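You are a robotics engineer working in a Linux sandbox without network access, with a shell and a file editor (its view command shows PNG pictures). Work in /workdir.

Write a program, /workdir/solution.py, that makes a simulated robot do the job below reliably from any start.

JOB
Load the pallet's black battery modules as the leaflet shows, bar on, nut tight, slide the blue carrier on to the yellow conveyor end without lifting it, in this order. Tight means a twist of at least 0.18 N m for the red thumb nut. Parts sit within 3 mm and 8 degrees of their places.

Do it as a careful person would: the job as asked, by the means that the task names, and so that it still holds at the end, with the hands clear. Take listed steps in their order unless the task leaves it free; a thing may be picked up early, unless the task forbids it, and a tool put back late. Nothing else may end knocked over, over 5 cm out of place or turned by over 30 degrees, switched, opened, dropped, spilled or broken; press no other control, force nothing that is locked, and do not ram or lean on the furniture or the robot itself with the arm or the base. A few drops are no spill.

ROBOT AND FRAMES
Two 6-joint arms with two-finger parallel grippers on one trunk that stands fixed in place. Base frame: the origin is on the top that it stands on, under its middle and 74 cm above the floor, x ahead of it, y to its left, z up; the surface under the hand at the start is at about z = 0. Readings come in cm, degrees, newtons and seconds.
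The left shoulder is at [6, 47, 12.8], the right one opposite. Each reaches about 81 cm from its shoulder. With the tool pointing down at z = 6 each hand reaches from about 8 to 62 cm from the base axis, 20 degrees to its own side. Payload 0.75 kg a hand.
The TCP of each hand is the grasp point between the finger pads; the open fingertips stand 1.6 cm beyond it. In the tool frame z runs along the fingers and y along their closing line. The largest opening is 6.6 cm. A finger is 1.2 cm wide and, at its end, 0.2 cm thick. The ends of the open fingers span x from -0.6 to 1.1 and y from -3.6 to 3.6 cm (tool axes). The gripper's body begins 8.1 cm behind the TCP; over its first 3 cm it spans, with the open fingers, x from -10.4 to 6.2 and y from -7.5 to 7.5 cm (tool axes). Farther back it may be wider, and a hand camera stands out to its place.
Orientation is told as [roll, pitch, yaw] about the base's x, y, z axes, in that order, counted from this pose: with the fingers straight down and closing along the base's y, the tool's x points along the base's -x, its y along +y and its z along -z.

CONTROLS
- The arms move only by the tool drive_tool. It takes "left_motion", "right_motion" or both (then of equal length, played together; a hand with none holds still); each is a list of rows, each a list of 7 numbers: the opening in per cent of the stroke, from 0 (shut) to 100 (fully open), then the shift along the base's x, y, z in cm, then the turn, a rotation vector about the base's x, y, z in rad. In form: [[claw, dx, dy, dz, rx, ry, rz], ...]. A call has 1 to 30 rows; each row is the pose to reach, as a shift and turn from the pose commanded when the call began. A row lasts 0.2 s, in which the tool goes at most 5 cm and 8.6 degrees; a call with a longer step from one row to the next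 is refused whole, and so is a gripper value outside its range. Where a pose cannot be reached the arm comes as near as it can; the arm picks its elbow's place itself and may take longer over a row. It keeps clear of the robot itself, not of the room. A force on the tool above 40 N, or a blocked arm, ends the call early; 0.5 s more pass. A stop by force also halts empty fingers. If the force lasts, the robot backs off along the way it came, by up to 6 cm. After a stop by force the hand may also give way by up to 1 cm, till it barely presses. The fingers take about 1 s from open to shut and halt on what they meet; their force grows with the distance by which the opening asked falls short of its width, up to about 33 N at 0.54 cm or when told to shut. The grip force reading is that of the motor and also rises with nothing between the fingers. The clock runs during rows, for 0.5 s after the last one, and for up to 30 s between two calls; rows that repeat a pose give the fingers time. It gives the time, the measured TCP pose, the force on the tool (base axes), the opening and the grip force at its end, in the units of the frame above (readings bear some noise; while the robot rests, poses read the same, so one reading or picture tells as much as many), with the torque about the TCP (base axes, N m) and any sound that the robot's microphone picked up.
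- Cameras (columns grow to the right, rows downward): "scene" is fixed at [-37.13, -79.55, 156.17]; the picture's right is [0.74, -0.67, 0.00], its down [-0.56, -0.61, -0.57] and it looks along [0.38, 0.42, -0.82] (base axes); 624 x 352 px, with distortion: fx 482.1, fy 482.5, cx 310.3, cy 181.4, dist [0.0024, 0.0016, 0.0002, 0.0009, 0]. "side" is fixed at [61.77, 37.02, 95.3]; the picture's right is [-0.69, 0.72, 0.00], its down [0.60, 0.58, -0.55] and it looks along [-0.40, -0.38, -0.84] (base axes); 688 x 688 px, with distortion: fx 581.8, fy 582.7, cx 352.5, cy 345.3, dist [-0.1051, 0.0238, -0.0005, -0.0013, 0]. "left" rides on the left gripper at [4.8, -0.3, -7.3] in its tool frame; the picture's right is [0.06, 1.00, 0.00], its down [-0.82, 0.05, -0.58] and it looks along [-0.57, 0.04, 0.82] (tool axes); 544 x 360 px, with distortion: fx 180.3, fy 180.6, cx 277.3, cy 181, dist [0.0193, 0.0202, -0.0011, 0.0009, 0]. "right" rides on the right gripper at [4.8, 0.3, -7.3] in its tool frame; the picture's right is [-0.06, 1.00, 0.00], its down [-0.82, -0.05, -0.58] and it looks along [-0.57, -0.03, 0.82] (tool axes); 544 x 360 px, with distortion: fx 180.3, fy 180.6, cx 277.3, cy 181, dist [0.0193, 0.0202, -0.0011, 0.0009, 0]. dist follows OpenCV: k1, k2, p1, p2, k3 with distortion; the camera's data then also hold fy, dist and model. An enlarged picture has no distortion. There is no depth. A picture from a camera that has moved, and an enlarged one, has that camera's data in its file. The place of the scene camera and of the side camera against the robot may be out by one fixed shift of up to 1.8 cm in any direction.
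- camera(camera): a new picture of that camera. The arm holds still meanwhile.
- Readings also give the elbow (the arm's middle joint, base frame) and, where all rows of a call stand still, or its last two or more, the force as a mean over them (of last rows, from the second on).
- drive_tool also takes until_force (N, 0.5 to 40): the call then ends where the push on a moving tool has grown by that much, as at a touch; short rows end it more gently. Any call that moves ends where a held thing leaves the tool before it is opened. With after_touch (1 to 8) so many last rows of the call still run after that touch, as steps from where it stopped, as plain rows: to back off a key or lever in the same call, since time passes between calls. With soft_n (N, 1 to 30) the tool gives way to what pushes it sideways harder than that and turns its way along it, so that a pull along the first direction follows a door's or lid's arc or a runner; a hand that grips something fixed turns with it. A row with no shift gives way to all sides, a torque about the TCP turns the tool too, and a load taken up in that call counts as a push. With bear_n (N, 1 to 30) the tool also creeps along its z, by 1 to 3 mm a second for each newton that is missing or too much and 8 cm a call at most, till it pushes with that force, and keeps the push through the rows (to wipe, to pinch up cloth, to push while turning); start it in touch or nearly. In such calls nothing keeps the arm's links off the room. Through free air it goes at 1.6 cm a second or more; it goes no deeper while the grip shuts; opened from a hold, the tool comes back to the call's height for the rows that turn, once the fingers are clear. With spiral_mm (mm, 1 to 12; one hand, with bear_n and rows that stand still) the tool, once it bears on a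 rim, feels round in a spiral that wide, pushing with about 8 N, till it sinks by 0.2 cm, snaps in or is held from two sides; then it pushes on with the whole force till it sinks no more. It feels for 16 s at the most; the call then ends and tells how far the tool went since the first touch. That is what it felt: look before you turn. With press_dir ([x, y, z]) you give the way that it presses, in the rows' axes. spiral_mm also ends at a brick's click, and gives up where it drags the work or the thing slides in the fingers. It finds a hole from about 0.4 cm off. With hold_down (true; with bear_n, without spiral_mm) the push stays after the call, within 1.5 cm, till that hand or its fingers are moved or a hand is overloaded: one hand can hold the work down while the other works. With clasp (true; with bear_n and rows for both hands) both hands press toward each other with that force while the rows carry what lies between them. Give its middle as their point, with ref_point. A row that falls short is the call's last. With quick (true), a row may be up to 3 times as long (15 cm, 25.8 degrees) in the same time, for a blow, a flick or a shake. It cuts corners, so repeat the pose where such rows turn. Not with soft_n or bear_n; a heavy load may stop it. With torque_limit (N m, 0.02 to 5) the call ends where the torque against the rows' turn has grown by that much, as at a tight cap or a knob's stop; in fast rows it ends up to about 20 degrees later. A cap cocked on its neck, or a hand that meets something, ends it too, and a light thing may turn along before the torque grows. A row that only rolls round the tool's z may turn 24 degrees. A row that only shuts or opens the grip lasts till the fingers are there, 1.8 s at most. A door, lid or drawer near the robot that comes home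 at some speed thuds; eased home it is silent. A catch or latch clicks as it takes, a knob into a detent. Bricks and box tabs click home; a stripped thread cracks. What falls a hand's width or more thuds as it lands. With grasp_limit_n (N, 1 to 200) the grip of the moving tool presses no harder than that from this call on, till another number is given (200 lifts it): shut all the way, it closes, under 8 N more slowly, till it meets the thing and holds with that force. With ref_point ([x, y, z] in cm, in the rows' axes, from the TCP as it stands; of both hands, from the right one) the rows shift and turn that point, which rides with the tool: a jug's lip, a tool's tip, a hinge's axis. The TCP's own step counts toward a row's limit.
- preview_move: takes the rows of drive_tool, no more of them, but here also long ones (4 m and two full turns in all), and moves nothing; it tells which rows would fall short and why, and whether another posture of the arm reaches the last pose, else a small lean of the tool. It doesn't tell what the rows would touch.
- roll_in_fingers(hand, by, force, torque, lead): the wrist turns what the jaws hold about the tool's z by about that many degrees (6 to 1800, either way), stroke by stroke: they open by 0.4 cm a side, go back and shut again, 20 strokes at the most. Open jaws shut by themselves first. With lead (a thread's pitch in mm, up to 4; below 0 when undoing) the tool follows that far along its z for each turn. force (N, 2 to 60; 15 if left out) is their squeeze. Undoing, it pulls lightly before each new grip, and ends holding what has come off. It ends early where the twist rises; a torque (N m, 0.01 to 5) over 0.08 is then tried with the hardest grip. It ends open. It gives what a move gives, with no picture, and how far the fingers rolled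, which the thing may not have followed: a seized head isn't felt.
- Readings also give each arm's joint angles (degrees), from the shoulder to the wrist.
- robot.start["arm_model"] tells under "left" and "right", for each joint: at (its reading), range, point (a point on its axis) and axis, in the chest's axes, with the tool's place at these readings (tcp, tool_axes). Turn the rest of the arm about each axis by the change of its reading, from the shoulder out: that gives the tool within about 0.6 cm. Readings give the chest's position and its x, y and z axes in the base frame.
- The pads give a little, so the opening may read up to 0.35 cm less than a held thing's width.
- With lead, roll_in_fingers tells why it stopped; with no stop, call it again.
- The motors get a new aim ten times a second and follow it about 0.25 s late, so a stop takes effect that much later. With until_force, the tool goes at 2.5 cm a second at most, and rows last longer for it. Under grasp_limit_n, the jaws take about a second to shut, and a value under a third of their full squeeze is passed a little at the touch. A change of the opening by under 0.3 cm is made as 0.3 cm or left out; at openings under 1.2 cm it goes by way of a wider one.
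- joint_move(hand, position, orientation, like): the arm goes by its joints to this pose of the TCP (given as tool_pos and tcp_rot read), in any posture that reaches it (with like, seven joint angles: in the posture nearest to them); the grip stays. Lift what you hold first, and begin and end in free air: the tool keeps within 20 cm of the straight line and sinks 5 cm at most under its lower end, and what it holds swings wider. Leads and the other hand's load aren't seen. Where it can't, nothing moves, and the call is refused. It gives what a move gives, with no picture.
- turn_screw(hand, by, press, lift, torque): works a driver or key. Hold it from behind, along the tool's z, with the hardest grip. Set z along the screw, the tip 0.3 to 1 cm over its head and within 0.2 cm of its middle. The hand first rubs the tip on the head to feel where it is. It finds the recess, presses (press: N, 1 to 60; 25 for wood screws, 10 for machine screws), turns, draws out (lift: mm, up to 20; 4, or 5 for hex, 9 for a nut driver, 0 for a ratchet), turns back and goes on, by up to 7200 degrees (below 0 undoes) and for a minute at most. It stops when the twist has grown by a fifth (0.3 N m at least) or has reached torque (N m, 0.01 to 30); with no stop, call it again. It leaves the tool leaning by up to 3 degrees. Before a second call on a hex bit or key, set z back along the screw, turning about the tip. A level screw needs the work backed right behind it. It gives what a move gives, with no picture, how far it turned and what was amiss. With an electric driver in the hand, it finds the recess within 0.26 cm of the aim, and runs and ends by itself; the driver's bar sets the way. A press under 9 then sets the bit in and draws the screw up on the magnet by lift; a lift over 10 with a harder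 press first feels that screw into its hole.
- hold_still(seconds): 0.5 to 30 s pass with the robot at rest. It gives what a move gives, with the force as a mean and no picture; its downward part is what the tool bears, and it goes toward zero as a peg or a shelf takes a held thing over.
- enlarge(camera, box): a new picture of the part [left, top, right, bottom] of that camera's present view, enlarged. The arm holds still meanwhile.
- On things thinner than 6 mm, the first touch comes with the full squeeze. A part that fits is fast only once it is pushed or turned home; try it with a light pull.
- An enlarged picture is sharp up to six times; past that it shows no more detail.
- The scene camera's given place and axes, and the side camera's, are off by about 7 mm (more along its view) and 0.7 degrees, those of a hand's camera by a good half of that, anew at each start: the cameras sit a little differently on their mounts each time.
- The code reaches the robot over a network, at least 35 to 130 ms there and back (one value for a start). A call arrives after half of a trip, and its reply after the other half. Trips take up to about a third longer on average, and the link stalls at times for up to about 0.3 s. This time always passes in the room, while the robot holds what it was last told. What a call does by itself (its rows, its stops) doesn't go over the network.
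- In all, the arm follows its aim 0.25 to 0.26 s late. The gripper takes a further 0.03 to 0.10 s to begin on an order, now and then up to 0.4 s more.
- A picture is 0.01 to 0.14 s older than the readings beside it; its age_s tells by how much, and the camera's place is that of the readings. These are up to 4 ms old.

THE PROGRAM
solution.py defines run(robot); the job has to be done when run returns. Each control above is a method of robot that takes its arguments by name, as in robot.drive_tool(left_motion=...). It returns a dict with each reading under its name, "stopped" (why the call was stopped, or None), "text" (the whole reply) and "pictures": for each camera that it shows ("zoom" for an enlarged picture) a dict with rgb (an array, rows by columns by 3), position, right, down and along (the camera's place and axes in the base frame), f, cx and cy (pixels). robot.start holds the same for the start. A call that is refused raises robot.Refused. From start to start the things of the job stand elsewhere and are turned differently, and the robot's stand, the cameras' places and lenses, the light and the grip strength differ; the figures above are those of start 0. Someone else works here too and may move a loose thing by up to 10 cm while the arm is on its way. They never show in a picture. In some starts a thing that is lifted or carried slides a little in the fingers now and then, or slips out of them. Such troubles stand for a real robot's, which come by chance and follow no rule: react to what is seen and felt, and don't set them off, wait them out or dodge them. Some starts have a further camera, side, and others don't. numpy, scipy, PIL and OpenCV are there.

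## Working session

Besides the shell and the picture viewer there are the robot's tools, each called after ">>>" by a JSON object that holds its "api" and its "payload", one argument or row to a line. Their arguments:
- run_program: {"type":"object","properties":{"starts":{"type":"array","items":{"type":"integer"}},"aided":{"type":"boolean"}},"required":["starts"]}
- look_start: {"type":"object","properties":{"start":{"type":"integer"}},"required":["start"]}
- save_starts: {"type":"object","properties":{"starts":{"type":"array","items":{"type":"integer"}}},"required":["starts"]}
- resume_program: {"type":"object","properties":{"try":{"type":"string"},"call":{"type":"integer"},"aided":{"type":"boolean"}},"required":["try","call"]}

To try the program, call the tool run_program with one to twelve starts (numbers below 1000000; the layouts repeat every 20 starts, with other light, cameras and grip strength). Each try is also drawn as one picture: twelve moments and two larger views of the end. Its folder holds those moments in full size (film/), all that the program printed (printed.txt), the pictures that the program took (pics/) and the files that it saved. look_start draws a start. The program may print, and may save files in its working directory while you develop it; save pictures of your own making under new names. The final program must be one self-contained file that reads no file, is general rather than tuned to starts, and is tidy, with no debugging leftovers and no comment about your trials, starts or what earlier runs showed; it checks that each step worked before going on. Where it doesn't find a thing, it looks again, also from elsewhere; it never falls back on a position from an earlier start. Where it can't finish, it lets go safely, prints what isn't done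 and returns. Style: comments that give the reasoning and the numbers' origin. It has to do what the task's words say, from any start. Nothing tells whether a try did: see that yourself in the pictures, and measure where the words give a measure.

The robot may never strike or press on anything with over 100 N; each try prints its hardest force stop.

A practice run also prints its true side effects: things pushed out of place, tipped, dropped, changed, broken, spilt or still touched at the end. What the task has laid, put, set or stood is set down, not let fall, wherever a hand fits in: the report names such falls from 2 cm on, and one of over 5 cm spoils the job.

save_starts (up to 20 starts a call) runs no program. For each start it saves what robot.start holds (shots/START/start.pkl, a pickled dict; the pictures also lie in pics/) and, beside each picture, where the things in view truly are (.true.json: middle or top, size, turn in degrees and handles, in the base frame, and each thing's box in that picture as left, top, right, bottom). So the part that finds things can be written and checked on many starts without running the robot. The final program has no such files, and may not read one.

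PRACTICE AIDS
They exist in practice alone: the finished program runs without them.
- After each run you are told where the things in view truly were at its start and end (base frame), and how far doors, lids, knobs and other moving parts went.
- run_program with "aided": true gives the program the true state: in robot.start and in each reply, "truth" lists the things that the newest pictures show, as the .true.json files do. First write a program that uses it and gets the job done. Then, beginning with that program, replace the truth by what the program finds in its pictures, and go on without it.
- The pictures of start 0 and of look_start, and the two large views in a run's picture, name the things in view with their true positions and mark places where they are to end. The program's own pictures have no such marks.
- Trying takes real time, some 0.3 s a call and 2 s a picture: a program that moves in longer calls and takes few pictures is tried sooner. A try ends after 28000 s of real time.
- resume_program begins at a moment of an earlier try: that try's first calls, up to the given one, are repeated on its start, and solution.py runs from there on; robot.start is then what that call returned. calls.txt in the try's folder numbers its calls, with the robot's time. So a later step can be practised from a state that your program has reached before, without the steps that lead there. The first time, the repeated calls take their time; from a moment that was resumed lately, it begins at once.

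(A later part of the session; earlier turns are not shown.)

>>> {"api": "run_program", "payload": {
  "starts": [31,26],
  "aided": true
}}

```text
start 31: the program ran to its end; ended at 154 s after 101 calls; force stops 0; side effects: compact is still touched; picture: runs/008_start31/film.png
truly, at the start (base frame, cm): compact battery module middle [38.9, 46.0, 8.3], turned -115.0 degrees; compact battery module middle [38.0, 39.3, 8.3], turned -67.0 degrees; compact battery module middle [36.7, 32.7, 8.3], turned -134.0 degrees; compact battery module middle [35.7, 25.9, 8.3], turned -102.0 degrees; compact battery module middle [30.0, 47.3, 8.3], turned -84.0 degrees; compact battery module middle [28.9, 40.6, 8.3], turned -94.0 degrees; compact battery module middle [28.1, 33.9, 8.3], turned -116.0 degrees; compact battery module middle [27.1, 27.1, 8.3], turned -126.0 degrees; hold-down bar middle [40.2, -26.9, 5.5], turned -88.0 degrees; red thumb nut middle [40.9, -43.4, 5.7], turned -88.0 degrees; blue carrier middle [27.5, -0.2, 10.4], turned -90.0 degrees; shallow cardboard tray middle [33.0, 36.6, 5.0], turned -98.0 degrees; quarter pallet middle [33.0, 36.6, 1.8], turned -98.0 degrees; conveyor roller middle [27.5, -44.6, 3.0], turned to 0.0 degrees (shut 0.0, open 360.0); conveyor roller middle [27.5, -39.5, 3.0], turned to 0.0 degrees (shut 0.0, open 360.0); conveyor roller middle [27.5, -34.5, 3.0], turned to 0.0 degrees (shut 0.0, open 360.0)
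truly, at the end (base frame, cm): compact battery module middle [38.9, 46.0, 8.3], turned -115.0 degrees; compact battery module middle [38.0, 39.3, 8.3], turned -67.0 degrees; compact battery module middle [28.1, -15.0, 7.2], turned 36.0 degrees; compact battery module middle [24.2, -41.0, 23.5], turned -174.0 degrees; compact battery module middle [30.0, 47.3, 8.3], turned -84.0 degrees; compact battery module middle [28.9, 40.6, 8.3], turned -94.0 degrees; compact battery module middle [28.1, 33.9, 8.3], turned -116.0 degrees; compact battery module middle [27.1, 27.1, 8.3], turned -126.0 degrees; hold-down bar middle [40.2, -26.9, 5.5], turned -88.0 degrees; red thumb nut middle [40.9, -43.4, 5.7], turned -88.0 degrees; blue carrier middle [27.5, -0.1, 10.4], turned -90.0 degrees; conveyor roller middle [27.5, -39.5, 3.0], turned to 0.0 degrees (shut 0.0, open 360.0); conveyor roller middle [27.5, -44.6, 3.0], turned to 0.0 degrees (shut 0.0, open 360.0); conveyor roller middle [27.5, -34.5, 3.0], turned to 0.0 degrees (shut 0.0, open 360.0); shallow cardboard tray middle [33.0, 36.6, 5.0], turned -98.0 degrees; conveyor roller middle [27.5, -29.4, 3.0], turned to 0.0 degrees (shut 0.0, open 360.0)
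truly, parts that move: conveyor roller turns from 0 (shut) to 360 (open) degrees: 0 at the start, 0 to 0 on the way, 0 at the end; conveyor roller turns from 0 (shut) to 360 (open) degrees: 0 at the start, 0 to 0 on the way, 0 at the end; conveyor roller turns from 0 (shut) to 360 (open) degrees: 0 at the start, 0 to 0 on the way, 0 at the end; conveyor roller turns from 0 (shut) to 360 (open) degrees: 0 at the start, 0 to 0 on the way, 0 at the end; conveyor roller turns from 0 (shut) to 360 (open) degrees: 0 at the start, 0 to 0 on the way, 0 at the end; conveyor roller turns from 0 (shut) to 360 (open) degrees: 0 at the start, 0 to 0 on the way, 0 at the end; conveyor roller turns from 0 (shut) to 360 (open) degrees: 0 at the start, 0 to 0 on the way, 0 at the end
Calibrated on 10 pictures, with a misfit of 0.6 sigma.
Stopped: a module won't go into its pocket. Not done: loading the modules, putting the bar on, tightening the nut, sliding the carrier.

start 26: the program ran to its end; ended at 255 s after 167 calls; force stops 0; side effects: hold down is still touched; picture: runs/008_start26/film.png
truly, at the start (base frame, cm): compact battery module middle [37.7, 46.6, 8.3], turned -110.0 degrees; compact battery module middle [37.4, 39.8, 8.3], turned -62.0 degrees; compact battery module middle [36.7, 33.1, 8.3], turned -129.0 degrees; compact battery module middle [36.2, 26.3, 8.3], turned -97.0 degrees; compact battery module middle [28.7, 47.1, 8.3], turned -79.0 degrees; compact battery module middle [28.2, 40.3, 8.3], turned -89.0 degrees; compact battery module middle [28.0, 33.6, 8.3], turned -111.0 degrees; compact battery module middle [27.6, 26.7, 8.3], turned -121.0 degrees; hold-down bar middle [48.6, -13.5, 5.5], turned -99.0 degrees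; red thumb nut middle [46.1, -29.8, 5.7], turned -99.0 degrees; blue carrier middle [32.5, 4.8, 10.4], turned -90.0 degrees; conveyor roller middle [32.5, -39.6, 3.0], turned to 0.0 degrees (shut 0.0, open 360.0); conveyor roller middle [32.5, -34.5, 3.0], turned to 0.0 degrees (shut 0.0, open 360.0); shallow cardboard tray middle [32.6, 36.7, 5.0], turned -93.0 degrees; conveyor roller middle [32.5, -29.5, 3.0], turned to 0.0 degrees (shut 0.0, open 360.0); quarter pallet middle [32.6, 36.7, 1.8], turned -93.0 degrees
truly, at the end (base frame, cm): compact battery module middle [28.4, 14.7, 9.7], turned -90.0 degrees; compact battery module middle [28.5, 1.6, 9.7], turned -90.0 degrees; compact battery module middle [36.5, 8.2, 9.7], turned -90.0 degrees; compact battery module middle [36.4, -5.2, 9.7], turned -91.0 degrees; compact battery module middle [28.4, 8.1, 9.7], turned -90.0 degrees; compact battery module middle [28.5, -5.0, 9.7], turned -89.0 degrees; compact battery module middle [36.6, 14.7, 9.7], turned -91.0 degrees; compact battery module middle [36.5, 1.5, 9.7], turned -91.0 degrees; hold-down bar middle [24.8, -41.2, 26.1], turned 180.0 degrees; red thumb nut middle [46.1, -29.8, 5.7], turned -99.0 degrees; blue carrier middle [32.5, 4.8, 10.4], turned -90.0 degrees; shallow cardboard tray middle [32.6, 36.7, 5.0], turned -93.0 degrees; conveyor roller middle [32.5, -39.6, 3.0], turned to 0.0 degrees (shut 0.0, open 360.0); conveyor roller middle [32.5, -34.5, 3.0], turned to 0.0 degrees (shut 0.0, open 360.0); quarter pallet middle [32.6, 36.7, 1.8], turned -93.0 degrees; conveyor roller middle [32.5, -29.5, 3.0], turned to 0.0 degrees (shut 0.0, open 360.0)
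truly, parts that move: conveyor roller turns from 0 (shut) to 360 (open) degrees: 0 at the start, 0 to 0 on the way, 0 at the end; conveyor roller turns from 0 (shut) to 360 (open) degrees: 0 at the start, 0 to 0 on the way, 0 at the end; conveyor roller turns from 0 (shut) to 360 (open) degrees: 0 at the start, 0 to 0 on the way, 0 at the end; conveyor roller turns from 0 (shut) to 360 (open) degrees: 0 at the start, 0 to 0 on the way, 0 at the end; conveyor roller turns from 0 (shut) to 360 (open) degrees: 0 at the start, 0 to 0 on the way, 0 at the end; conveyor roller turns from 0 (shut) to 360 (open) degrees: 0 at the start, 0 to 0 on the way, 0 at the end; conveyor roller turns from 0 (shut) to 360 (open) degrees: 0 at the start, 0 to 0 on the way, 0 at the end; conveyor roller turns from 0 (shut) to 360 (open) degrees: -0 at the start, -0 to 1.2 on the way, 1.2 at the end
Calibrated on 10 pictures, with a misfit of 0.9 sigma.
Stopped: the bar won't go on. Not done: putting the bar on, tightening the nut, sliding the carrier.
```

```bash
cd /workdir && ls && wc -l src/* dev/*.py && cat src/a_base.py src/b_vision.py
```

```text
__pycache__
build.sh
dev
mont.py
pics
runs
shots
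solution.py
src
start0
tools_summary.py
v
   120 src/a_base.py
   252 src/b_vision.py
   246 src/c_arm.py
   112 src/d_parts.py
   146 src/e_cell.py
   272 src/f_job.py
    48 dev/an_j.py
    29 dev/an_j2.py
    66 dev/ba.py
    37 dev/cal1.py
    45 dev/cal2.py
    23 dev/e1.py
    26 dev/e2.py
    40 dev/e3.py
    31 dev/geo.py
    24 dev/lagdata.py
    40 dev/meas1.py
    37 dev/meas2.py
    22 dev/meas3.py
    64 dev/mv.py
    18 dev/plot.py
    47 dev/rp.py
    73 dev/shim.py
  1148 dev/sol.py
    48 dev/t1.py
    36 dev/t2.py
    79 dev/trk.py
    32 dev/xlib.py
  3161 total
"""Load the battery modules into the carrier, clamp them and send the carrier down the conveyor.

The fits are far tighter (0.5 to 0.8 mm a side) than the arms' readings are true (1 cm, 3
degrees). So each arm first calibrates itself on the carrier's pocket rims, and every grasp and
every insertion is aimed with an enlarged picture of the hand's camera, taken just before it.
Lengths are in cm, poses are 4 x 4 matrices in the base frame unless another frame is named.
"""
import cv2
import numpy as np
from numpy.linalg import inv, norm
from scipy.optimize import least_squares
from scipy.spatial.transform import Rotation

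# ---------------------------------------------------------------------------------------------
# The parts' own measures, triangulated from enlarged pictures. Where they stand is never assumed.

# Carrier frame: on the post's axis, level with the pocket rims, y along the conveyor.
RIM_Z = 7.05                        # height of the rims over the bench
RIM_IN, RIM_OUT = 2.563, 2.8        # radii of a rim's flat top; inside it lies a 2 mm lead-in
POCKET_DEPTH = 1.57
# The leaflet's order: the far row (step 2), then the near row (step 3).
POCKETS = [(x, y) for x in (4.0, -4.0) for y in (-9.9, -3.3, 3.3, 9.9)]
PLATE = (7.5, 13.5)                 # half width and half length
STUD_TOP, STUD_FLAT = 9.44, 0.3     # height and radius of the flat end of the M8 stud
POST_R = 0.85                       # round the corners of the 1.2 cm square post
RAIL_X, RAIL_Z = 8.5, 5.6           # the conveyor's outer half width and its rails' height
THREAD_MM = 1.25                    # pitch of an M8 thread
# Module frame: middle of its top, the lid's line along y, the label toward -x. The leaflet shows
# all lines along the bar, so a loaded module has the carrier's axes.
MODULE_R, MODULE_H = 2.3, 8.6
LID_R, LID_Z = 1.745, -0.2          # the lid lies sunk ...
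LIP_R, LIP_Z = 1.84, -0.02          # ... inside this lip
SEAT_Z = MODULE_H - POCKET_DEPTH    # top of a seated module, in the carrier frame
TRAY_TOP = 12.6                     # top of a module that stands in the pallet's tray
# Bar frame: middle of its top face, y along it. Nut frame: middle of its top face.
BAR_W, BAR_L, BAR_T, BAR_HOLE = 5.0, 24.4, 1.0, 1.3
NUT_R, NUT_H, BRASS_R, BORE_R = 1.5, 1.4, 0.727, 0.426
REST_Z = 5.0                        # the rest that holds the bar and the nut ready

# The gripper, in the tool frame.
STROKE = 6.6
TIP_X, TIP_Z = (-0.19, 0.8), 1.5    # the two corners of a fingertip, as the hand's camera sees them
PAD_X = 0.3                         # the middle of a pad
SQUEEZE = 0.9                       # asked this far under a thing's width, the grip is at its hardest
MAST_R = 5.0                        # the foot of the robot's own mast, at the origin
UP = np.array([0.0, 0.0, 1.0])
DOWN = np.diag([-1.0, 1.0, -1.0])   # the tool's axes with the fingers straight down


class Trouble(Exception):
    """The job can't go on."""


# ---------------------------------------------------------------------------------------------
# Poses

def rot(vector):
    return cv2.Rodrigues(np.asarray(vector, float))[0]


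def about_z(degrees):
    return rot(UP * np.radians(degrees))


def frame(axes=np.eye(3), place=(0, 0, 0)):
    pose = np.eye(4)
    pose[:3, :3], pose[:3, 3] = axes, place
    return pose


def at(pose, points):
    return np.asarray(points, float) @ pose[:3, :3].T + pose[:3, 3]


def gap(a, b):
    """Shift and rotation vector that lead from pose a to pose b."""
    turn = Rotation.from_matrix(b[:3, :3] @ a[:3, :3].T).as_rotvec()
    return np.concatenate([b[:3, 3] - a[:3, 3], turn])


def shifted(pose, step):
    return frame(rot(step[3:]) @ pose[:3, :3], pose[:3, 3] + step[:3])


def raised(pose, height):
    return frame(pose[:3, :3], pose[:3, 3] + UP * height)


def heading(pose):
    """Turn about the vertical in degrees, taken from y, which a lean of the tool leaves level."""
    return np.degrees(np.arctan2(-pose[0, 1], pose[1, 1]))


def levelled(pose):
    return frame(about_z(heading(pose)), pose[:3, 3])


def tilt(pose):
    return np.degrees(np.arccos(np.clip(abs(pose[2, 2]), 0, 1)))


def apart(a, b):
    """Level distance between two poses."""
    return norm(a[:2, 3] - b[:2, 3])


def tool_axes(yaw, lean=0.0):
    """Fingers down, turned by yaw, and leaning forward about their closing line for more reach."""
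    return about_z(yaw) @ rot([0, -np.radians(lean), 0]) @ DOWN


def unit(v):
    return v / np.maximum(norm(v, axis=-1, keepdims=True), 1e-9)


def spread(level, height, lean, yaw):
    """Covariance of a pose from its standard deviations in cm and degrees."""
    return np.diag(np.array([level, level, height, *np.radians([lean, lean, yaw])]) ** 2)


# ---------------------------------------------------------------------------------------------
# Vision. A thing is modelled by its edges: each row holds a point, the edge's direction there and
# the direction toward the brighter side. Edges hold under any exposure and colour cast.

def sample(image, pixels):
    pixels = np.asarray(pixels, np.float32)
    grid = pixels.reshape(-1, pixels.shape[-2], 2)
    values = cv2.remap(image, grid, None, cv2.INTER_LINEAR, borderMode=cv2.BORDER_REPLICATE)
    return values.reshape(pixels.shape[:-1] + image.shape[2:])


def told_pose(picture):
    axes = np.array([picture["right"], picture["down"], picture["along"]]).T
    return frame(Rotation.from_matrix(axes).as_matrix(), picture["position"])


class View:
    """A picture with its camera's pose; `free` is 1 where no finger or border is in the way."""

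    def __init__(self, picture, pose):
        self.pose = pose
        self.rgb = np.asarray(picture["rgb"], np.float32)
        self.grey = cv2.GaussianBlur(self.rgb.mean(axis=2), (0, 0), 0.7)
        # The lids are bluer than the black round them, and evenly so whichever way the light falls.
        self.bluish = cv2.GaussianBlur(5 * (self.rgb[..., 2] - self.rgb[..., 0]), (0, 0), 1.3)
        self.green = cv2.GaussianBlur(self.rgb[..., 1], (0, 0), 0.7)    # parts brass from red best
        self.focus = np.array([picture["f"], picture.get("fy", picture["f"])])
        self.centre = np.array([picture["cx"], picture["cy"]])
        self.dist = np.array(picture.get("dist", np.zeros(5)), float)
        self.free = np.zeros(self.grey.shape, np.float32)
        self.free[4:-4, 4:-4] = 1

    def pix(self, points, pose=None):
        local = at(inv(self.pose if pose is None else pose), points)
        depth = np.maximum(local[..., 2], 0.5)
        x, y = np.clip(local[..., 0] / depth, -4, 4), np.clip(local[..., 1] / depth, -4, 4)
        k1, k2, p1, p2, k3 = self.dist
        r2 = x * x + y * y
        gain = 1 + r2 * (k1 + r2 * (k2 + r2 * k3))
        bent = [x * gain + 2 * p1 * x * y + p2 * (r2 + 2 * x * x),
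                y * gain + p1 * (r2 + 2 * y * y) + 2 * p2 * x * y]
        return np.stack(bent, axis=-1) * self.focus + self.centre

    def shows(self, points):
        return sample(self.free, self.pix(points)) > 0.99

    def cover(self, points):
        """Mark what lies behind the convex hull of these points as hidden."""
        hull = cv2.convexHull(np.rint(np.clip(self.pix(points), -3e4, 3e4)).astype(np.int32))
        cv2.fillConvexPoly(self.free, hull, 0)
        cv2.polylines(self.free, [hull], True, 0, 7)

    def flat(self, pose, reach, per_cm):
        """The pixels of a square of pose's xy plane, for a picture of it as from straight above."""
        steps = np.arange(-round(reach * per_cm), round(reach * per_cm) + 1) / per_cm
        grid = np.stack(np.broadcast_arrays(steps[None, :], steps[:, None], 0.0), axis=-1)
        return self.pix(at(pose, grid))

    def eye(self, pose):
        """The camera's place in a thing's frame."""
        return at(inv(pose), self.pose[:3, 3])


def circle(centre, radius, count, brighter):
    """brighter is 1 where the outside is the brighter side, -1 where the inside is."""
    angle = (np.arange(count) + 0.5) * 2 * np.pi / count
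    out = np.c_[np.cos(angle), np.sin(angle), np.zeros(count)]
    return np.c_[np.asarray(centre) + radius * out, np.cross(UP, out), out * brighter]


def line(a, b, count, brighter):
    a, b = np.asarray(a, float), np.asarray(b, float)
    part = (np.arange(count)[:, None] + 0.5) / count
    return np.c_[a + part * (b - a), np.tile(unit(b - a), (count, 1)), np.tile(brighter, (count, 1))]


def rectangle(half_x, half_y, z, counts, brighter):
    """counts: points on each side along x and on each side along y."""
    return np.vstack(
        [line((-half_x, s * half_y, z), (half_x, s * half_y, z), counts[0], (0, s * brighter, 0))
         for s in (-1, 1)]
        + [line((s * half_x, -half_y, z), (s * half_x, half_y, z), counts[1], (s * brighter, 0, 0))
           for s in (-1, 1)])


def unhidden(view, pose, edges, cylinders):
    """The edges that no cylinder (pose of its top, radius, length) hides from the camera."""
    keep = np.ones(len(edges), bool)
    for top, radius, length in cylinders:
        start = at(inv(top) @ pose, edges[:, :3])
        ray = view.eye(top) - start
        rise = np.where(abs(ray[:, 2]) < 1e-6, 1e-6, ray[:, 2])
        ends = np.sort([(-length - 0.1 - start[:, 2]) / rise, (0.1 - start[:, 2]) / rise], axis=0)
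        low, high = np.maximum(ends[0], 0), np.minimum(ends[1], 1)
        nearest = -(start[:, :2] * ray[:, :2]).sum(1) / ((ray[:, :2] ** 2).sum(1) + 1e-9)
        miss = norm(start[:, :2] + np.clip(nearest, low, high)[:, None] * ray[:, :2], axis=1)
        keep &= (low > high) | (miss > radius + 0.1)
    return edges[keep]


def seek(image, pixels, normals, width):
    """Offset (to a fraction of a pixel) and strength of the best step up along each normal."""
    steps = np.arange(-width - 1, width + 1.01, 0.5)
    along = normals[:, ::-1] * [1, -1]
    across = pixels[:, None] + steps[:, None] * normals[:, None]
    profile = sum(sample(image, across + k * along[:, None]) for k in (-1.2, 0, 1.2)) / 3
    slope, steps = profile[:, 2:] - profile[:, :-2], steps[2:-2]
    inner = slope[:, 1:-1]
    peak = (inner >= slope[:, 2:]) & (inner >= slope[:, :-2])
    best = np.argmax(np.sqrt(np.maximum(inner, 0)) * peak * np.exp(-0.5 * (steps / width) ** 2), 1)
    row = np.arange(len(slope))
    a, b, c = slope[row, best], slope[row, best + 1], slope[row, best + 2]
    return steps[best] + 0.25 * (a - c) / np.minimum(a - 2 * b + c, -1e-6), b * peak[row, best]


class Fit:
    """A fitted pose; `count` edge points, `share` of those in sight, lie on an edge."""

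    def __init__(self, pose, share=0.0, count=0, weight=np.zeros((6, 6))):
        self.pose, self.share, self.count, self.weight = pose, share, count, weight


def track(view, expected, cov, edges, start=None, widths=(6, 4, 3, 2, 2, 1.5), image=None):
    """Pull a pose on to the picture's edges, in narrowing bands; cov keeps it near `expected`."""
    image = view.grey if image is None else image
    pose = expected if start is None else start
    prior = inv(cov)
    for width in widths:
        seen = edges[view.shows(at(pose, edges[:, :3]))] if len(edges) else edges
        if len(seen) < 8:
            return Fit(pose)
        points = seen[:, :3]
        pixels = view.pix(at(pose, points))
        normals = unit(view.pix(at(pose, points + 0.01 * seen[:, 3:6])) - pixels)[:, ::-1] * [1, -1]
        bright = view.pix(at(pose, points + 0.01 * seen[:, 6:9])) - pixels
        normals *= np.sign((bright * normals).sum(1))[:, None]
        offset, strength = seek(image, pixels, normals, width)
        trust = np.clip((strength - 1.5) / 4, 0, 1)         # grain makes slopes of 1 to 2 levels
        jac = np.array([((view.pix(at(shifted(pose, step), points)) - pixels) * normals).sum(1)
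                        for step in np.eye(6) * 1e-3]).T * 1e3
        step = np.zeros(6)
        for _ in range(4):
            miss = (offset - jac @ step) / (0.25 * width)
            weights = trust / (1 + miss ** 2) ** 2 / (0.5 * width) ** 2
            weight = jac.T @ (jac * weights[:, None])
            pull = jac.T @ (weights * offset) - prior @ gap(expected, pose)
            step = np.linalg.solve(weight + prior, pull)
        pose = shifted(pose, step)
    good = (trust > 0.3) & (abs(offset - jac @ step) < 0.6 * width)
    return Fit(pose, good.mean(), int(good.sum()), weight)


def scan(view, pose, edges, reach, per_cm, turns=(0,), scales=(1,), top=3, image=None):
    """Best places for a flat thing within `reach` of a pose, as starts for track().

    The picture is rectified to the thing's plane, and the edges' directions are matched at every
    place in it. A scale other than 1 stands for a thing that is nearer to the camera or farther.
    """
    height = np.median(edges[:, 2])
    rim = int(norm(edges[:, :2], axis=1).max() * max(scales) * per_cm) + 3
    half = int(reach * per_cm)
    pixels = view.flat(pose @ frame(place=UP * height), (rim + half) / per_cm, per_cm)
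    flat = cv2.GaussianBlur(sample(view.grey if image is None else image, pixels), (0, 0), 0.7)
    free = sample(view.free, pixels)
    gx, gy = cv2.Sobel(flat, -1, 1, 0) / 8, cv2.Sobel(flat, -1, 0, 1) / 8
    size = np.hypot(gx, gy) + 1.5
    answers = []
    for angle in np.arange(16) * np.pi / 8:
        agree = np.maximum((gx * np.cos(angle) + gy * np.sin(angle)) / size, 0) ** 4 * free
        agree = cv2.dilate(agree.astype(np.float32), np.ones((3, 3), np.uint8))
        # An edge in plain sight that isn't there counts against a place; a hidden one doesn't.
        answers.append(cv2.GaussianBlur(agree - 0.15 * free, (0, 0), 0.8))
    found = []
    for turn in turns:
        sides = edges[:, 6:9] @ about_z(turn).T
        bins = np.rint(np.arctan2(sides[:, 1], sides[:, 0]) * 8 / np.pi).astype(int) % 16
        for scale in scales:
            cells = np.rint(edges[:, :3] @ about_z(turn).T * scale * per_cm).astype(int) + rim
            score = sum(answers[b][y:y + 2 * half + 1, x:x + 2 * half + 1]
                        for (x, y, _), b in zip(cells, bins)) / len(edges)
            peaks = (score == cv2.dilate(score, np.ones((9, 9), np.uint8))) & (score > 0.02)
            found += [(score[y, x], (x - half) / per_cm, (y - half) / per_cm, turn, scale)
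                      for y, x in zip(*np.nonzero(peaks))]
    places, starts = [], []
    for _, x, y, turn, scale in sorted(found, reverse=True):
        if all(np.hypot(x - a, y - b) > 0.8 for a, b in places):
            start = pose @ frame(about_z(turn), (x, y, 0))
            start[:3, 3] += (at(start, UP * height) - view.pose[:3, 3]) * (1 / scale - 1)
            places.append((x, y))
            starts.append(start)
            if len(starts) == top:
                break
    return starts


def best_of(fits):
    """Edges that are missed count against a fit: a row of pockets also fits one pocket further on."""
    return max(fits, key=lambda fit: fit.count * (2 - 1 / max(fit.share, 0.5)), default=Fit(np.eye(4)))


def blobs(view, middle, reach, test):
    """Patches of a colour on a level plane, the largest first, as (area, outline points)."""
    per_cm = 4
    pixels = view.flat(frame(place=middle), reach, per_cm)
    mask = test(*np.moveaxis(sample(view.rgb, pixels), -1, 0)) & (sample(view.free, pixels) > 0.99)
    mask = cv2.morphologyEx(mask.astype(np.uint8), cv2.MORPH_OPEN, np.ones((3, 3), np.uint8))
    outlines = cv2.findContours(mask, cv2.RETR_EXTERNAL, cv2.CHAIN_APPROX_NONE)[0]
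    patches = [(cv2.contourArea(o) / per_cm ** 2, o[:, 0] / per_cm - reach + np.asarray(middle)[:2])
               for o in outlines]
    return sorted(patches, key=lambda patch: -patch[0])


def long_axis_pose(outline, height):
    """Pose of the smallest rectangle round an outline, its long side along y."""
    (x, y), (a, b), angle = cv2.minAreaRect(outline.astype(np.float32))
    yaw = (angle + (90 if a > b else 0) + 90) % 180 - 90
    return frame(about_z(yaw), (x, y, height))


def is_blue(r, g, b):
    return (b > 1.45 * r) & (b > 1.25 * g) & (b > 35)


def is_red(r, g, b):
    return (r > 1.7 * g) & (r > 1.5 * b) & (r > 60)


def is_brown(r, g, b):
    return (r > 1.12 * g) & (r > 1.35 * b) & (g > b) & (r > 35)


def is_yellow(r, g, b):
    return (r > 1.8 * b) & (g > 1.6 * b) & (g > 0.7 * r) & (r > 70)


def rim_edges(count):
    return np.vstack([circle((x, y, 0), radius, count, brighter) for x, y in POCKETS
                      for radius, brighter in ((RIM_IN, 1), (RIM_OUT, -1))])


def finger_edges(width):
    """Outline of both fingertips, which are darker than nearly anything behind them."""
    edges = []
    for side in (-1, 1):
        back, front = (np.array([x, side * width / 2, TIP_Z]) for x in TIP_X)
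        outer = front + (0, side * 0.25, 0)
        edges += [line(back, front, 10, (0, -side, 0)),
                  line(back, back + 2 * np.array([-0.355, side * 0.1, -1]), 16, (0, -side, 0)),
                  line(outer, outer + 1.2 * np.array([0.215, side * 0.41, -1]), 16, (1, 0, 0.5))]
    return np.vstack(edges)
```

```bash
cd /workdir && cat src/c_arm.py src/d_parts.py
```

```text
# ---------------------------------------------------------------------------------------------
# The arms

def finger_points(width, side, length=9.6):
    """Points on a finger: a wedge that grows from its tip to the size given for the body."""
    return np.array([(x, side * (width / 2 + y), TIP_Z - h)
                     for h in np.arange(0, length + 0.01, 0.4)
                     for x in np.linspace(TIP_X[0] - 0.2 * h, TIP_X[1] + (0.22 if h < 6 else 0.33) * h, 4)
                     for y in (0, 0.2 + 0.43 * h)])


def gripper_points(width):
    """The fingers, and the undersides of their rail, of the front mount and of the camera."""
    rail = [(x, y, -8.1) for x in (-3.5, 0, 3.5) for y in np.linspace(-7.5, 7.5, 11)]
    mount = [(x, y, -8.1) for x in np.linspace(-10.4, 6.2, 12) for y in (-3, 0, 3)]
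    camera = [(x, y, -6.2) for x in (3.5, 6.2) for y in (-1.5, 1.5)]
    return np.vstack([finger_points(width, -1), finger_points(width, 1), rail, mount, camera])


def clearance(points, pillars):
    """Least distance of points from upright pillars (x, y, radius, top)."""
    pillars = np.asarray(pillars, float)
    aside = norm(points[:, None, :2] - pillars[:, :2], axis=2) - pillars[:, 2]
    return np.maximum(aside, points[:, None, 2] - pillars[:, 3]).min()


class Arm:
    """One arm. Its poses are true ones: the readings' joint angles plus calibrated offsets."""

    JOINTS = [0, 1, 3, 4, 5, 6]     # the readings list seven angles; the third joint doesn't exist
    # Friction leaves each joint this far behind its command (measured by small steps to and fro).
    BAND = np.radians([0.12, 1.0, 0.45, 0.12, 0.2, 0.16])
    # Gravity bends the shoulder and the elbow by this much for each cm of lever, and a load more.
    SAG, LOAD_SAG = np.radians([[0, 0.02, 0.007, 0, 0, 0], [0, 0.004, 0.008, 0, 0, 0]])

    def __init__(self, robot, side):
        self.robot, self.side = robot, side
        self.sign = 1 if side == "left" else -1
        model, chest = robot.start["arm_model"][side], np.array(robot.start["chest position"])
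        self.zero = np.radians(model["at"])[self.JOINTS]
        self.limits = np.radians(model["range"])[self.JOINTS]
        self.limits[2, 0] = np.radians(14)      # the elbow is straight at 11 degrees: never flip it
        self.points = np.array(model["point"])[self.JOINTS] + chest
        self.axes = unit(np.array(model["axis"])[self.JOINTS])
        self.tool = frame(Rotation.from_matrix(np.array(model["tool_axes"]).T).as_matrix(),
                          np.array(model["tcp"]) + chest)
        self.offset = np.zeros(6)
        self.slack = np.zeros(6)                # where each joint stands in its friction band
        self.opening = STROKE                   # the opening asked for
        self.pressed = False                    # whether the command lies beyond something touched
        self.read(robot.start)
        self.command = self.q                   # the joint angles of the pose last commanded
        picture = robot.start["pictures"].get(side) or robot.camera(camera=side)["pictures"][side]
        self.told_mount = inv(self.forward(self.q)) @ told_pose(picture)
        self.mount = self.told_mount
        self.whole = View(picture, told_pose(picture))

    def forward(self, q, jacobian=False):
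        pose, axes, points = np.eye(4), [], []
        for axis, point, angle in zip(self.axes, self.points, q - self.zero):
            axes.append(pose[:3, :3] @ axis)
            points.append(at(pose, point))
            turn = rot(axis * angle)
            pose = pose @ frame(turn, point - turn @ point)
        pose = pose @ self.tool
        if jacobian:
            return pose, np.c_[np.cross(axes, pose[:3, 3] - np.array(points)), axes].T
        return pose

    def inverse(self, pose, q):
        """Joint angles near q for a pose, and by how much they miss it."""
        weights = np.array([1, 1, 1, 20, 20, 20])   # a turn counts as at the 20 cm of the hand
        for _ in range(40):
            now, jac = self.forward(q, jacobian=True)
            miss, jac = gap(now, pose) * weights, jac * weights[:, None]
            if norm(miss) < 1e-3:
                break
            step = np.linalg.solve(jac.T @ jac + np.eye(6) * (0.05 + 2 * norm(miss)), jac.T @ miss)
            q = np.clip(q + step, *self.limits.T)
        return q, norm(miss)

    def may_reach(self, pose):
        """A quick test: the wrist, 20 cm behind the TCP, gets 60.6 cm from the shoulder at most."""
        return (-126 <= self.sign * heading(pose) <= 51     # any two headings lie under 180 apart
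                and norm(at(pose, (0, 0, -20)) - self.points[1]) < 60.6)

    def reaches(self, pose):
        """Whether the pose leaves the elbow and the wrist room for corrections."""
        if not self.may_reach(pose):
            return False
        out = pose[:2, 3] - self.points[1, :2]
        waist = -self.sign * np.degrees(np.arctan2(out[1], out[0]))
        guess = np.radians([waist, 15, 70, 0, 95, waist + self.sign * heading(pose)])
        q, miss = self.inverse(pose, np.clip(guess, *self.limits.T))
        q = np.degrees(q)
        return miss < 0.02 and 27 < q[2] < 168 and 15 < q[4] < 122 and abs(q[5]) < 168

    def drawn_in(self, pose):
        """The pose, moved toward the shoulder as far as it takes to be reached."""
        inward = unit((self.points[1] - pose[:3, 3]) * [1, 1, 0])
        for distance in np.arange(0, 45, 1.5):
            nearer = frame(pose[:3, :3], pose[:3, 3] + inward * distance)
            if self.reaches(nearer):
                return nearer
        return None

    def read(self, reply):
        self.reply = reply
        turn = Rotation.from_euler("xyz", reply[self.side + "_tcp_rot"], degrees=True).as_matrix()
        told = frame(turn @ DOWN, reply[self.side + "_tool_pos"])
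        # The pose is told more finely than the joint angles are.
        self.q = self.inverse(told, np.radians(reply[self.side + "_joint angles"])[self.JOINTS])[0]
        self.width = reply[self.side + "_grip_width"]

    @property
    def pose(self):
        return self.forward(self.q + self.offset)

    def sag(self, q):
        loaded = self.opening < self.width - 0.4
        return self.forward(q, jacobian=True)[1][2] * (self.SAG + loaded * self.LOAD_SAG)

    def resume(self, reply):
        """Take up from a call that left the command at an unknown place near the tool."""
        self.read(reply)
        self.slack = np.zeros(6)
        self.command = self.q + self.sag(self.q)

    def drive(self, commands, **options):
        """Send commanded joint angles as rows within a row's limits; False if stopped."""
        poses = [self.forward(self.command)]
        for pose in map(self.forward, commands):
            last = poses[-1]
            step = gap(last, pose)
            parts = int(max(norm(step[:3]) / 4.8, norm(step[3:]) / np.radians(8.2))) + 1
            poses += [shifted(last, step * k / parts) for k in range(1, parts + 1)]
        claw = float(np.clip(100 * self.opening / STROKE, 0, 100))
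        for first in range(0, len(poses) - 1, 30):
            rows = [[claw] + gap(poses[first], pose).tolist() for pose in poses[first + 1:first + 31]]
            reply = self.robot.drive_tool(**{self.side + "_motion": rows}, **options)
            if reply["stopped"]:
                self.resume(reply)
                return False
            self.read(reply)
        self.command = commands[-1]
        return True

    def move(self, *waypoints, speed=4.0, pressing=False, **options):
        """Go through the waypoints in straight lines, at `speed` cm a row; False if stopped.

        Each joint is commanded ahead by its sag, and by its friction band in the direction in
        which it moves. What these two leave unexplained here still holds after a short step.
        """
        q, slack, start, commands = self.q, self.slack, self.pose, []
        rest = 0 if self.pressed else self.command - q - slack - self.sag(q)
        for goal in waypoints:
            step = gap(start, goal)
            length = max(norm(step[:3]), np.degrees(norm(step[3:])) / 1.8)
            pace = np.ones(int(length / speed) + (2 if length > 0.6 * speed else 1))
            pace[[0, -1]] = 0.5                 # gentle starts and stops keep the corners sharp
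            for part in np.cumsum(pace) / pace.sum():
                ahead = self.inverse(shifted(start, step * part), q + self.offset)[0] - self.offset
                q, slack = ahead, np.clip(slack + 10 * (ahead - q), -self.BAND, self.BAND)
                rest = rest * np.exp(-max(length - 4, 0) / len(pace) / 8)
                commands.append(q + slack + self.sag(q) + rest)
            start = goal
        short = abs(q - self.q).max() < 0.05
        self.slack, self.pressed = slack, pressing
        arrived = self.drive(commands + commands[-1:], **options)
        if arrived and short and not pressing:  # a joint that stayed put didn't cross its band
            self.slack = np.clip(slack + q - self.q, -self.BAND, self.BAND)
        return arrived

    def settle(self, goal, point=(0, 0, TIP_Z), within=0.06, tries=4):
        """Correct until a point that rides with the tool is that near its place, sideways."""
        for _ in range(tries):
            miss = at(goal, point) - at(self.pose, point)
            turn = np.degrees(norm(gap(self.pose, goal)[3:]))
            if norm(miss[:2]) < within and abs(miss[2]) < 0.12 + 2 * within and turn < 0.5 + 4 * within:
                break
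            if not self.move(goal):
                return False
        return True

    def grip(self, opening):
        self.opening = min(opening, STROKE)
        self.drive([self.command] * 3)

    def holds(self, width):
        return width - 0.55 < self.width < width + 0.3      # the pads give by up to 0.35 cm

    def look(self, points=None, margin=12, widest=340, past_fingers=True):
        """A picture from the hand: whole, or enlarged to what it holds of these points."""
        if points is None:
            picture = self.robot.camera(camera=self.side)["pictures"][self.side]
        else:
            size = np.array(self.whole.grey.shape[::-1])
            pixels = np.clip(self.whole.pix(points, self.pose @ self.mount), 0, size)
            low, high = pixels.min(axis=0) - margin, pixels.max(axis=0) + margin
            # Past six times there is no more detail; under 1.6 times rims and grooves blur away.
            half = size / 2 * np.clip(((high - low) / size).max(), 1 / 6, widest / size[0])
            middle = np.clip((low + high) / 2, half, size - half)
            box = [int(round(x)) for x in (*(middle - half), *(middle + half))]
            picture = self.robot.enlarge(camera=self.side, box=box)["pictures"]["zoom"]
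        self.q = self.inverse(told_pose(picture) @ inv(self.told_mount), self.q)[0]
        view = View(picture, self.pose @ self.mount)
        for side in (-1, 1) if past_fingers else ():
            view.cover(at(self.pose, finger_points(self.width, side, 7.2)))
        return view


def calibrate(arms, sights, fingers, carrier):
    """Fit the arms' joint offsets and camera mounts, and the carrier's place, to what was seen.

    sights: (arm, joint readings, carrier in the camera's frame, weight of that fit).
    fingers: for an arm, the tool in the camera's frame, as its fingertips show it.
    """
    # What is known beforehand: offsets of about 2 degrees, mounts off by 4 mm and 0.4 degrees.
    sigma = np.concatenate([np.radians([2] * 6), [0.4] * 3, np.radians([0.4] * 3)])
    floor = spread(0.025, 0.025, 0.06, 0.05)        # what six offsets leave unexplained
    whiten = [np.linalg.cholesky(inv(inv(weight) + floor)).T for *_, weight in sights]
    finger_sigma = np.concatenate([[0.05, 0.04, 0.03], np.radians([1, 1, 0.25])])

    def unpack(x):
        parts = {arm: x[3 + 12 * k:15 + 12 * k] * sigma for k, arm in enumerate(arms)}
        place = frame(about_z(heading(carrier) + x[2]), (*(carrier[:2, 3] + x[:2]), RIM_Z))
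        return place, {arm: (p[:6], shifted(arm.told_mount, p[6:])) for arm, p in parts.items()}

    def misses(x):
        place, models = unpack(x)
        rows = [x[:3] / 10, x[3:]]
        for (arm, q, seen, _), scale in zip(sights, whiten):
            offset, mount = models[arm]
            rows.append(scale @ gap(place, arm.forward(q + offset) @ mount @ seen))
        for arm, seen in fingers.items():
            rows.append(gap(np.eye(4), models[arm][1] @ seen) / finger_sigma)
        return np.concatenate(rows)

    fit = least_squares(misses, np.zeros(3 + 12 * len(arms)))
    fit = least_squares(misses, fit.x, loss="soft_l1", f_scale=2)
    place, models = unpack(fit.x)
    for arm in arms:
        arm.offset, arm.mount = models[arm]
    return place, np.sqrt(np.mean(fit.fun ** 2))


# ---------------------------------------------------------------------------------------------
# The three kinds of part: how each looks and how it may be held

class Part:
    STANDING = spread(0.5, 0.2, 0.5, 5)     # how well a pose is known before the fit
    HELD = spread(0.5, 0.7, 6, 8)           # a part may have slid in the fingers
    turns, symmetry = (0,), (0,)            # yaws that tell it apart, and yaws that don't
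    least = 0.55                            # share of its edges that has to be seen

    def __init__(self):
        self.opening = min(self.width + 0.9, STROKE)
        self.loose = []                     # poses of those that stand about, not yet fitted

    def spot(self, view, expected, reach, cov, turns=(0,), scales=(1,), top=2):
        """Poses of such parts within reach of the expected pose, the best first."""
        image, fits = getattr(view, self.channel), []
        per_cm = np.clip(view.focus[0] / norm(view.eye(expected)), 4, min(24, 170 / reach))
        for start in scan(view, expected, self.sketch(), reach, per_cm, turns, scales, top, image):
            fit = track(view, start, cov, self.edges(view, start), widths=(8, 5, 3), image=image)
            if fit.share > 0.4:
                edges = self.edges(view, fit.pose)
                fit = track(view, fit.pose, cov, edges, widths=(3, 2, 2), image=image)
                if fit.share > 0.7 and fit.count > self.least * len(edges) and self.check(view, fit.pose):
                    fits.append(fit)
        return [self.turned(view, fit.pose) for fit in sorted(fits, key=lambda fit: -fit.count)]

    def check(self, view, pose):
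        return True

    def turned(self, view, pose):
        return pose

    def grips(self, source):
        """(cost, the tool's pose in the part's frame), with the pads' middle on the part's axis."""
        for lean in self.leans:
            for yaw in self.yaws:
                axes = tool_axes(yaw, lean)
                for extra, depth in enumerate(self.depths):
                    depth = min(depth, source[2, 3] - 0.3)
                    yield 0.06 * lean + extra, frame(axes, -UP * depth - axes @ (self.pad, 0, TIP_Z))


class Module(Part):
    name, channel = "module", "bluish"
    width, height, radius = 2 * MODULE_R, MODULE_H, MODULE_R
    tops = (TRAY_TOP, MODULE_H)
    # 2.5 cm deep, the fingers' wedge still fits between two modules of a row.
    leans, yaws, depths, pad = (0, 6, 12, 18), range(-180, 180, 6), (2.5,), PAD_X

    def sketch(self):
        return circle(UP * LID_Z, LID_R - 0.02, 40, -1)

    def edges(self, view, pose):
        """The lid's outline; seen at a slant, the lip cuts off some of its near side."""
        edges = circle(UP * LID_Z, LID_R, 72, -1)
        sight = view.eye(pose) - edges[:, :3]
        slant = -(edges[:, 6:9] * sight).sum(1) / abs(sight[:, 2])
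        edges[:, :3] += edges[:, 6:9] * np.clip(slant * (LIP_Z - LID_Z) - (LIP_R - LID_R), 0, 0.3)[:, None]
        return edges

    def turned(self, view, pose):
        """The pose turned so that y runs along the lid's line, within a quarter turn."""
        angles = np.arange(-90, 90, 1.0)
        strip = np.stack(np.broadcast_arrays(np.linspace(-0.3, 0.3, 13)[:, None],
                                             np.linspace(-1.35, 1.35, 28), LID_Z + 0.04), axis=-1)
        points = np.array([strip @ about_z(angle).T for angle in angles])
        profile = sample(view.bluish, view.pix(at(pose, points))).mean(axis=2)
        valley = (np.minimum(profile[:, :-8], profile[:, 8:]) - profile[:, 4:-4]).max(axis=1)
        score = cv2.GaussianBlur(np.tile(valley, 3)[None], (0, 0), 1.5)[0, len(angles):-len(angles)]
        return pose @ frame(about_z(angles[np.argmax(score)]))


class Bar(Part):
    name, channel = "bar", "grey"
    width, height, radius = BAR_W, BAR_T, BAR_L / 2
    tops = (REST_Z + BAR_T, BAR_T)
    turns, symmetry, least = range(-90, 90, 3), (0, 180), 0.35
    # Held at its middle, where it balances and where the fingertips fit between the modules.
    leans, yaws, depths, pad = (0, 6, 12, 18), (-90, 90), (1.3, 0.85), PAD_X
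    HOLE = rectangle(BAR_HOLE / 2, BAR_HOLE / 2, 0, (12, 12), 1)

    def sketch(self):
        return np.vstack([rectangle(BAR_W / 2, BAR_L / 2, 0, (8, 24), -1), self.HOLE[::2]])

    def edges(self, view, pose):
        return np.vstack([rectangle(BAR_W / 2, BAR_L / 2, 0, (10, 50), -1), self.HOLE])

    def check(self, view, pose):
        """Only the hole tells where along the bar the picture is."""
        still = spread(0.01, 0.01, 0.01, 0.01)
        return track(view, pose, still, self.HOLE, widths=(2.5,)).count > 0.5 * len(self.HOLE)


class Nut(Part):
    name, channel = "nut", "green"
    width, height, radius = 2 * NUT_R - 0.05, NUT_H, NUT_R
    tops = (REST_Z + NUT_H, NUT_H)
    symmetry = range(-180, 180, 60)
    # Held on the tool's own axis, about which the wrist will turn it, and clear of its underside.
    leans, yaws, depths, pad = (0,), range(-180, 180, 10), (NUT_H - 0.35,), 0.0

    def sketch(self):
        return np.vstack([circle(UP * 0, BRASS_R, 48, -1), circle(UP * 0, BORE_R, 24, 1)])

    def edges(self, view, pose):
        return self.sketch()

    def check(self, view, pose):
        ring = sample(view.rgb, view.pix(at(pose, circle(UP * 0, 1.05, 24, 1)[:, :3])))
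        return is_red(*ring.T).mean() > 0.5
```

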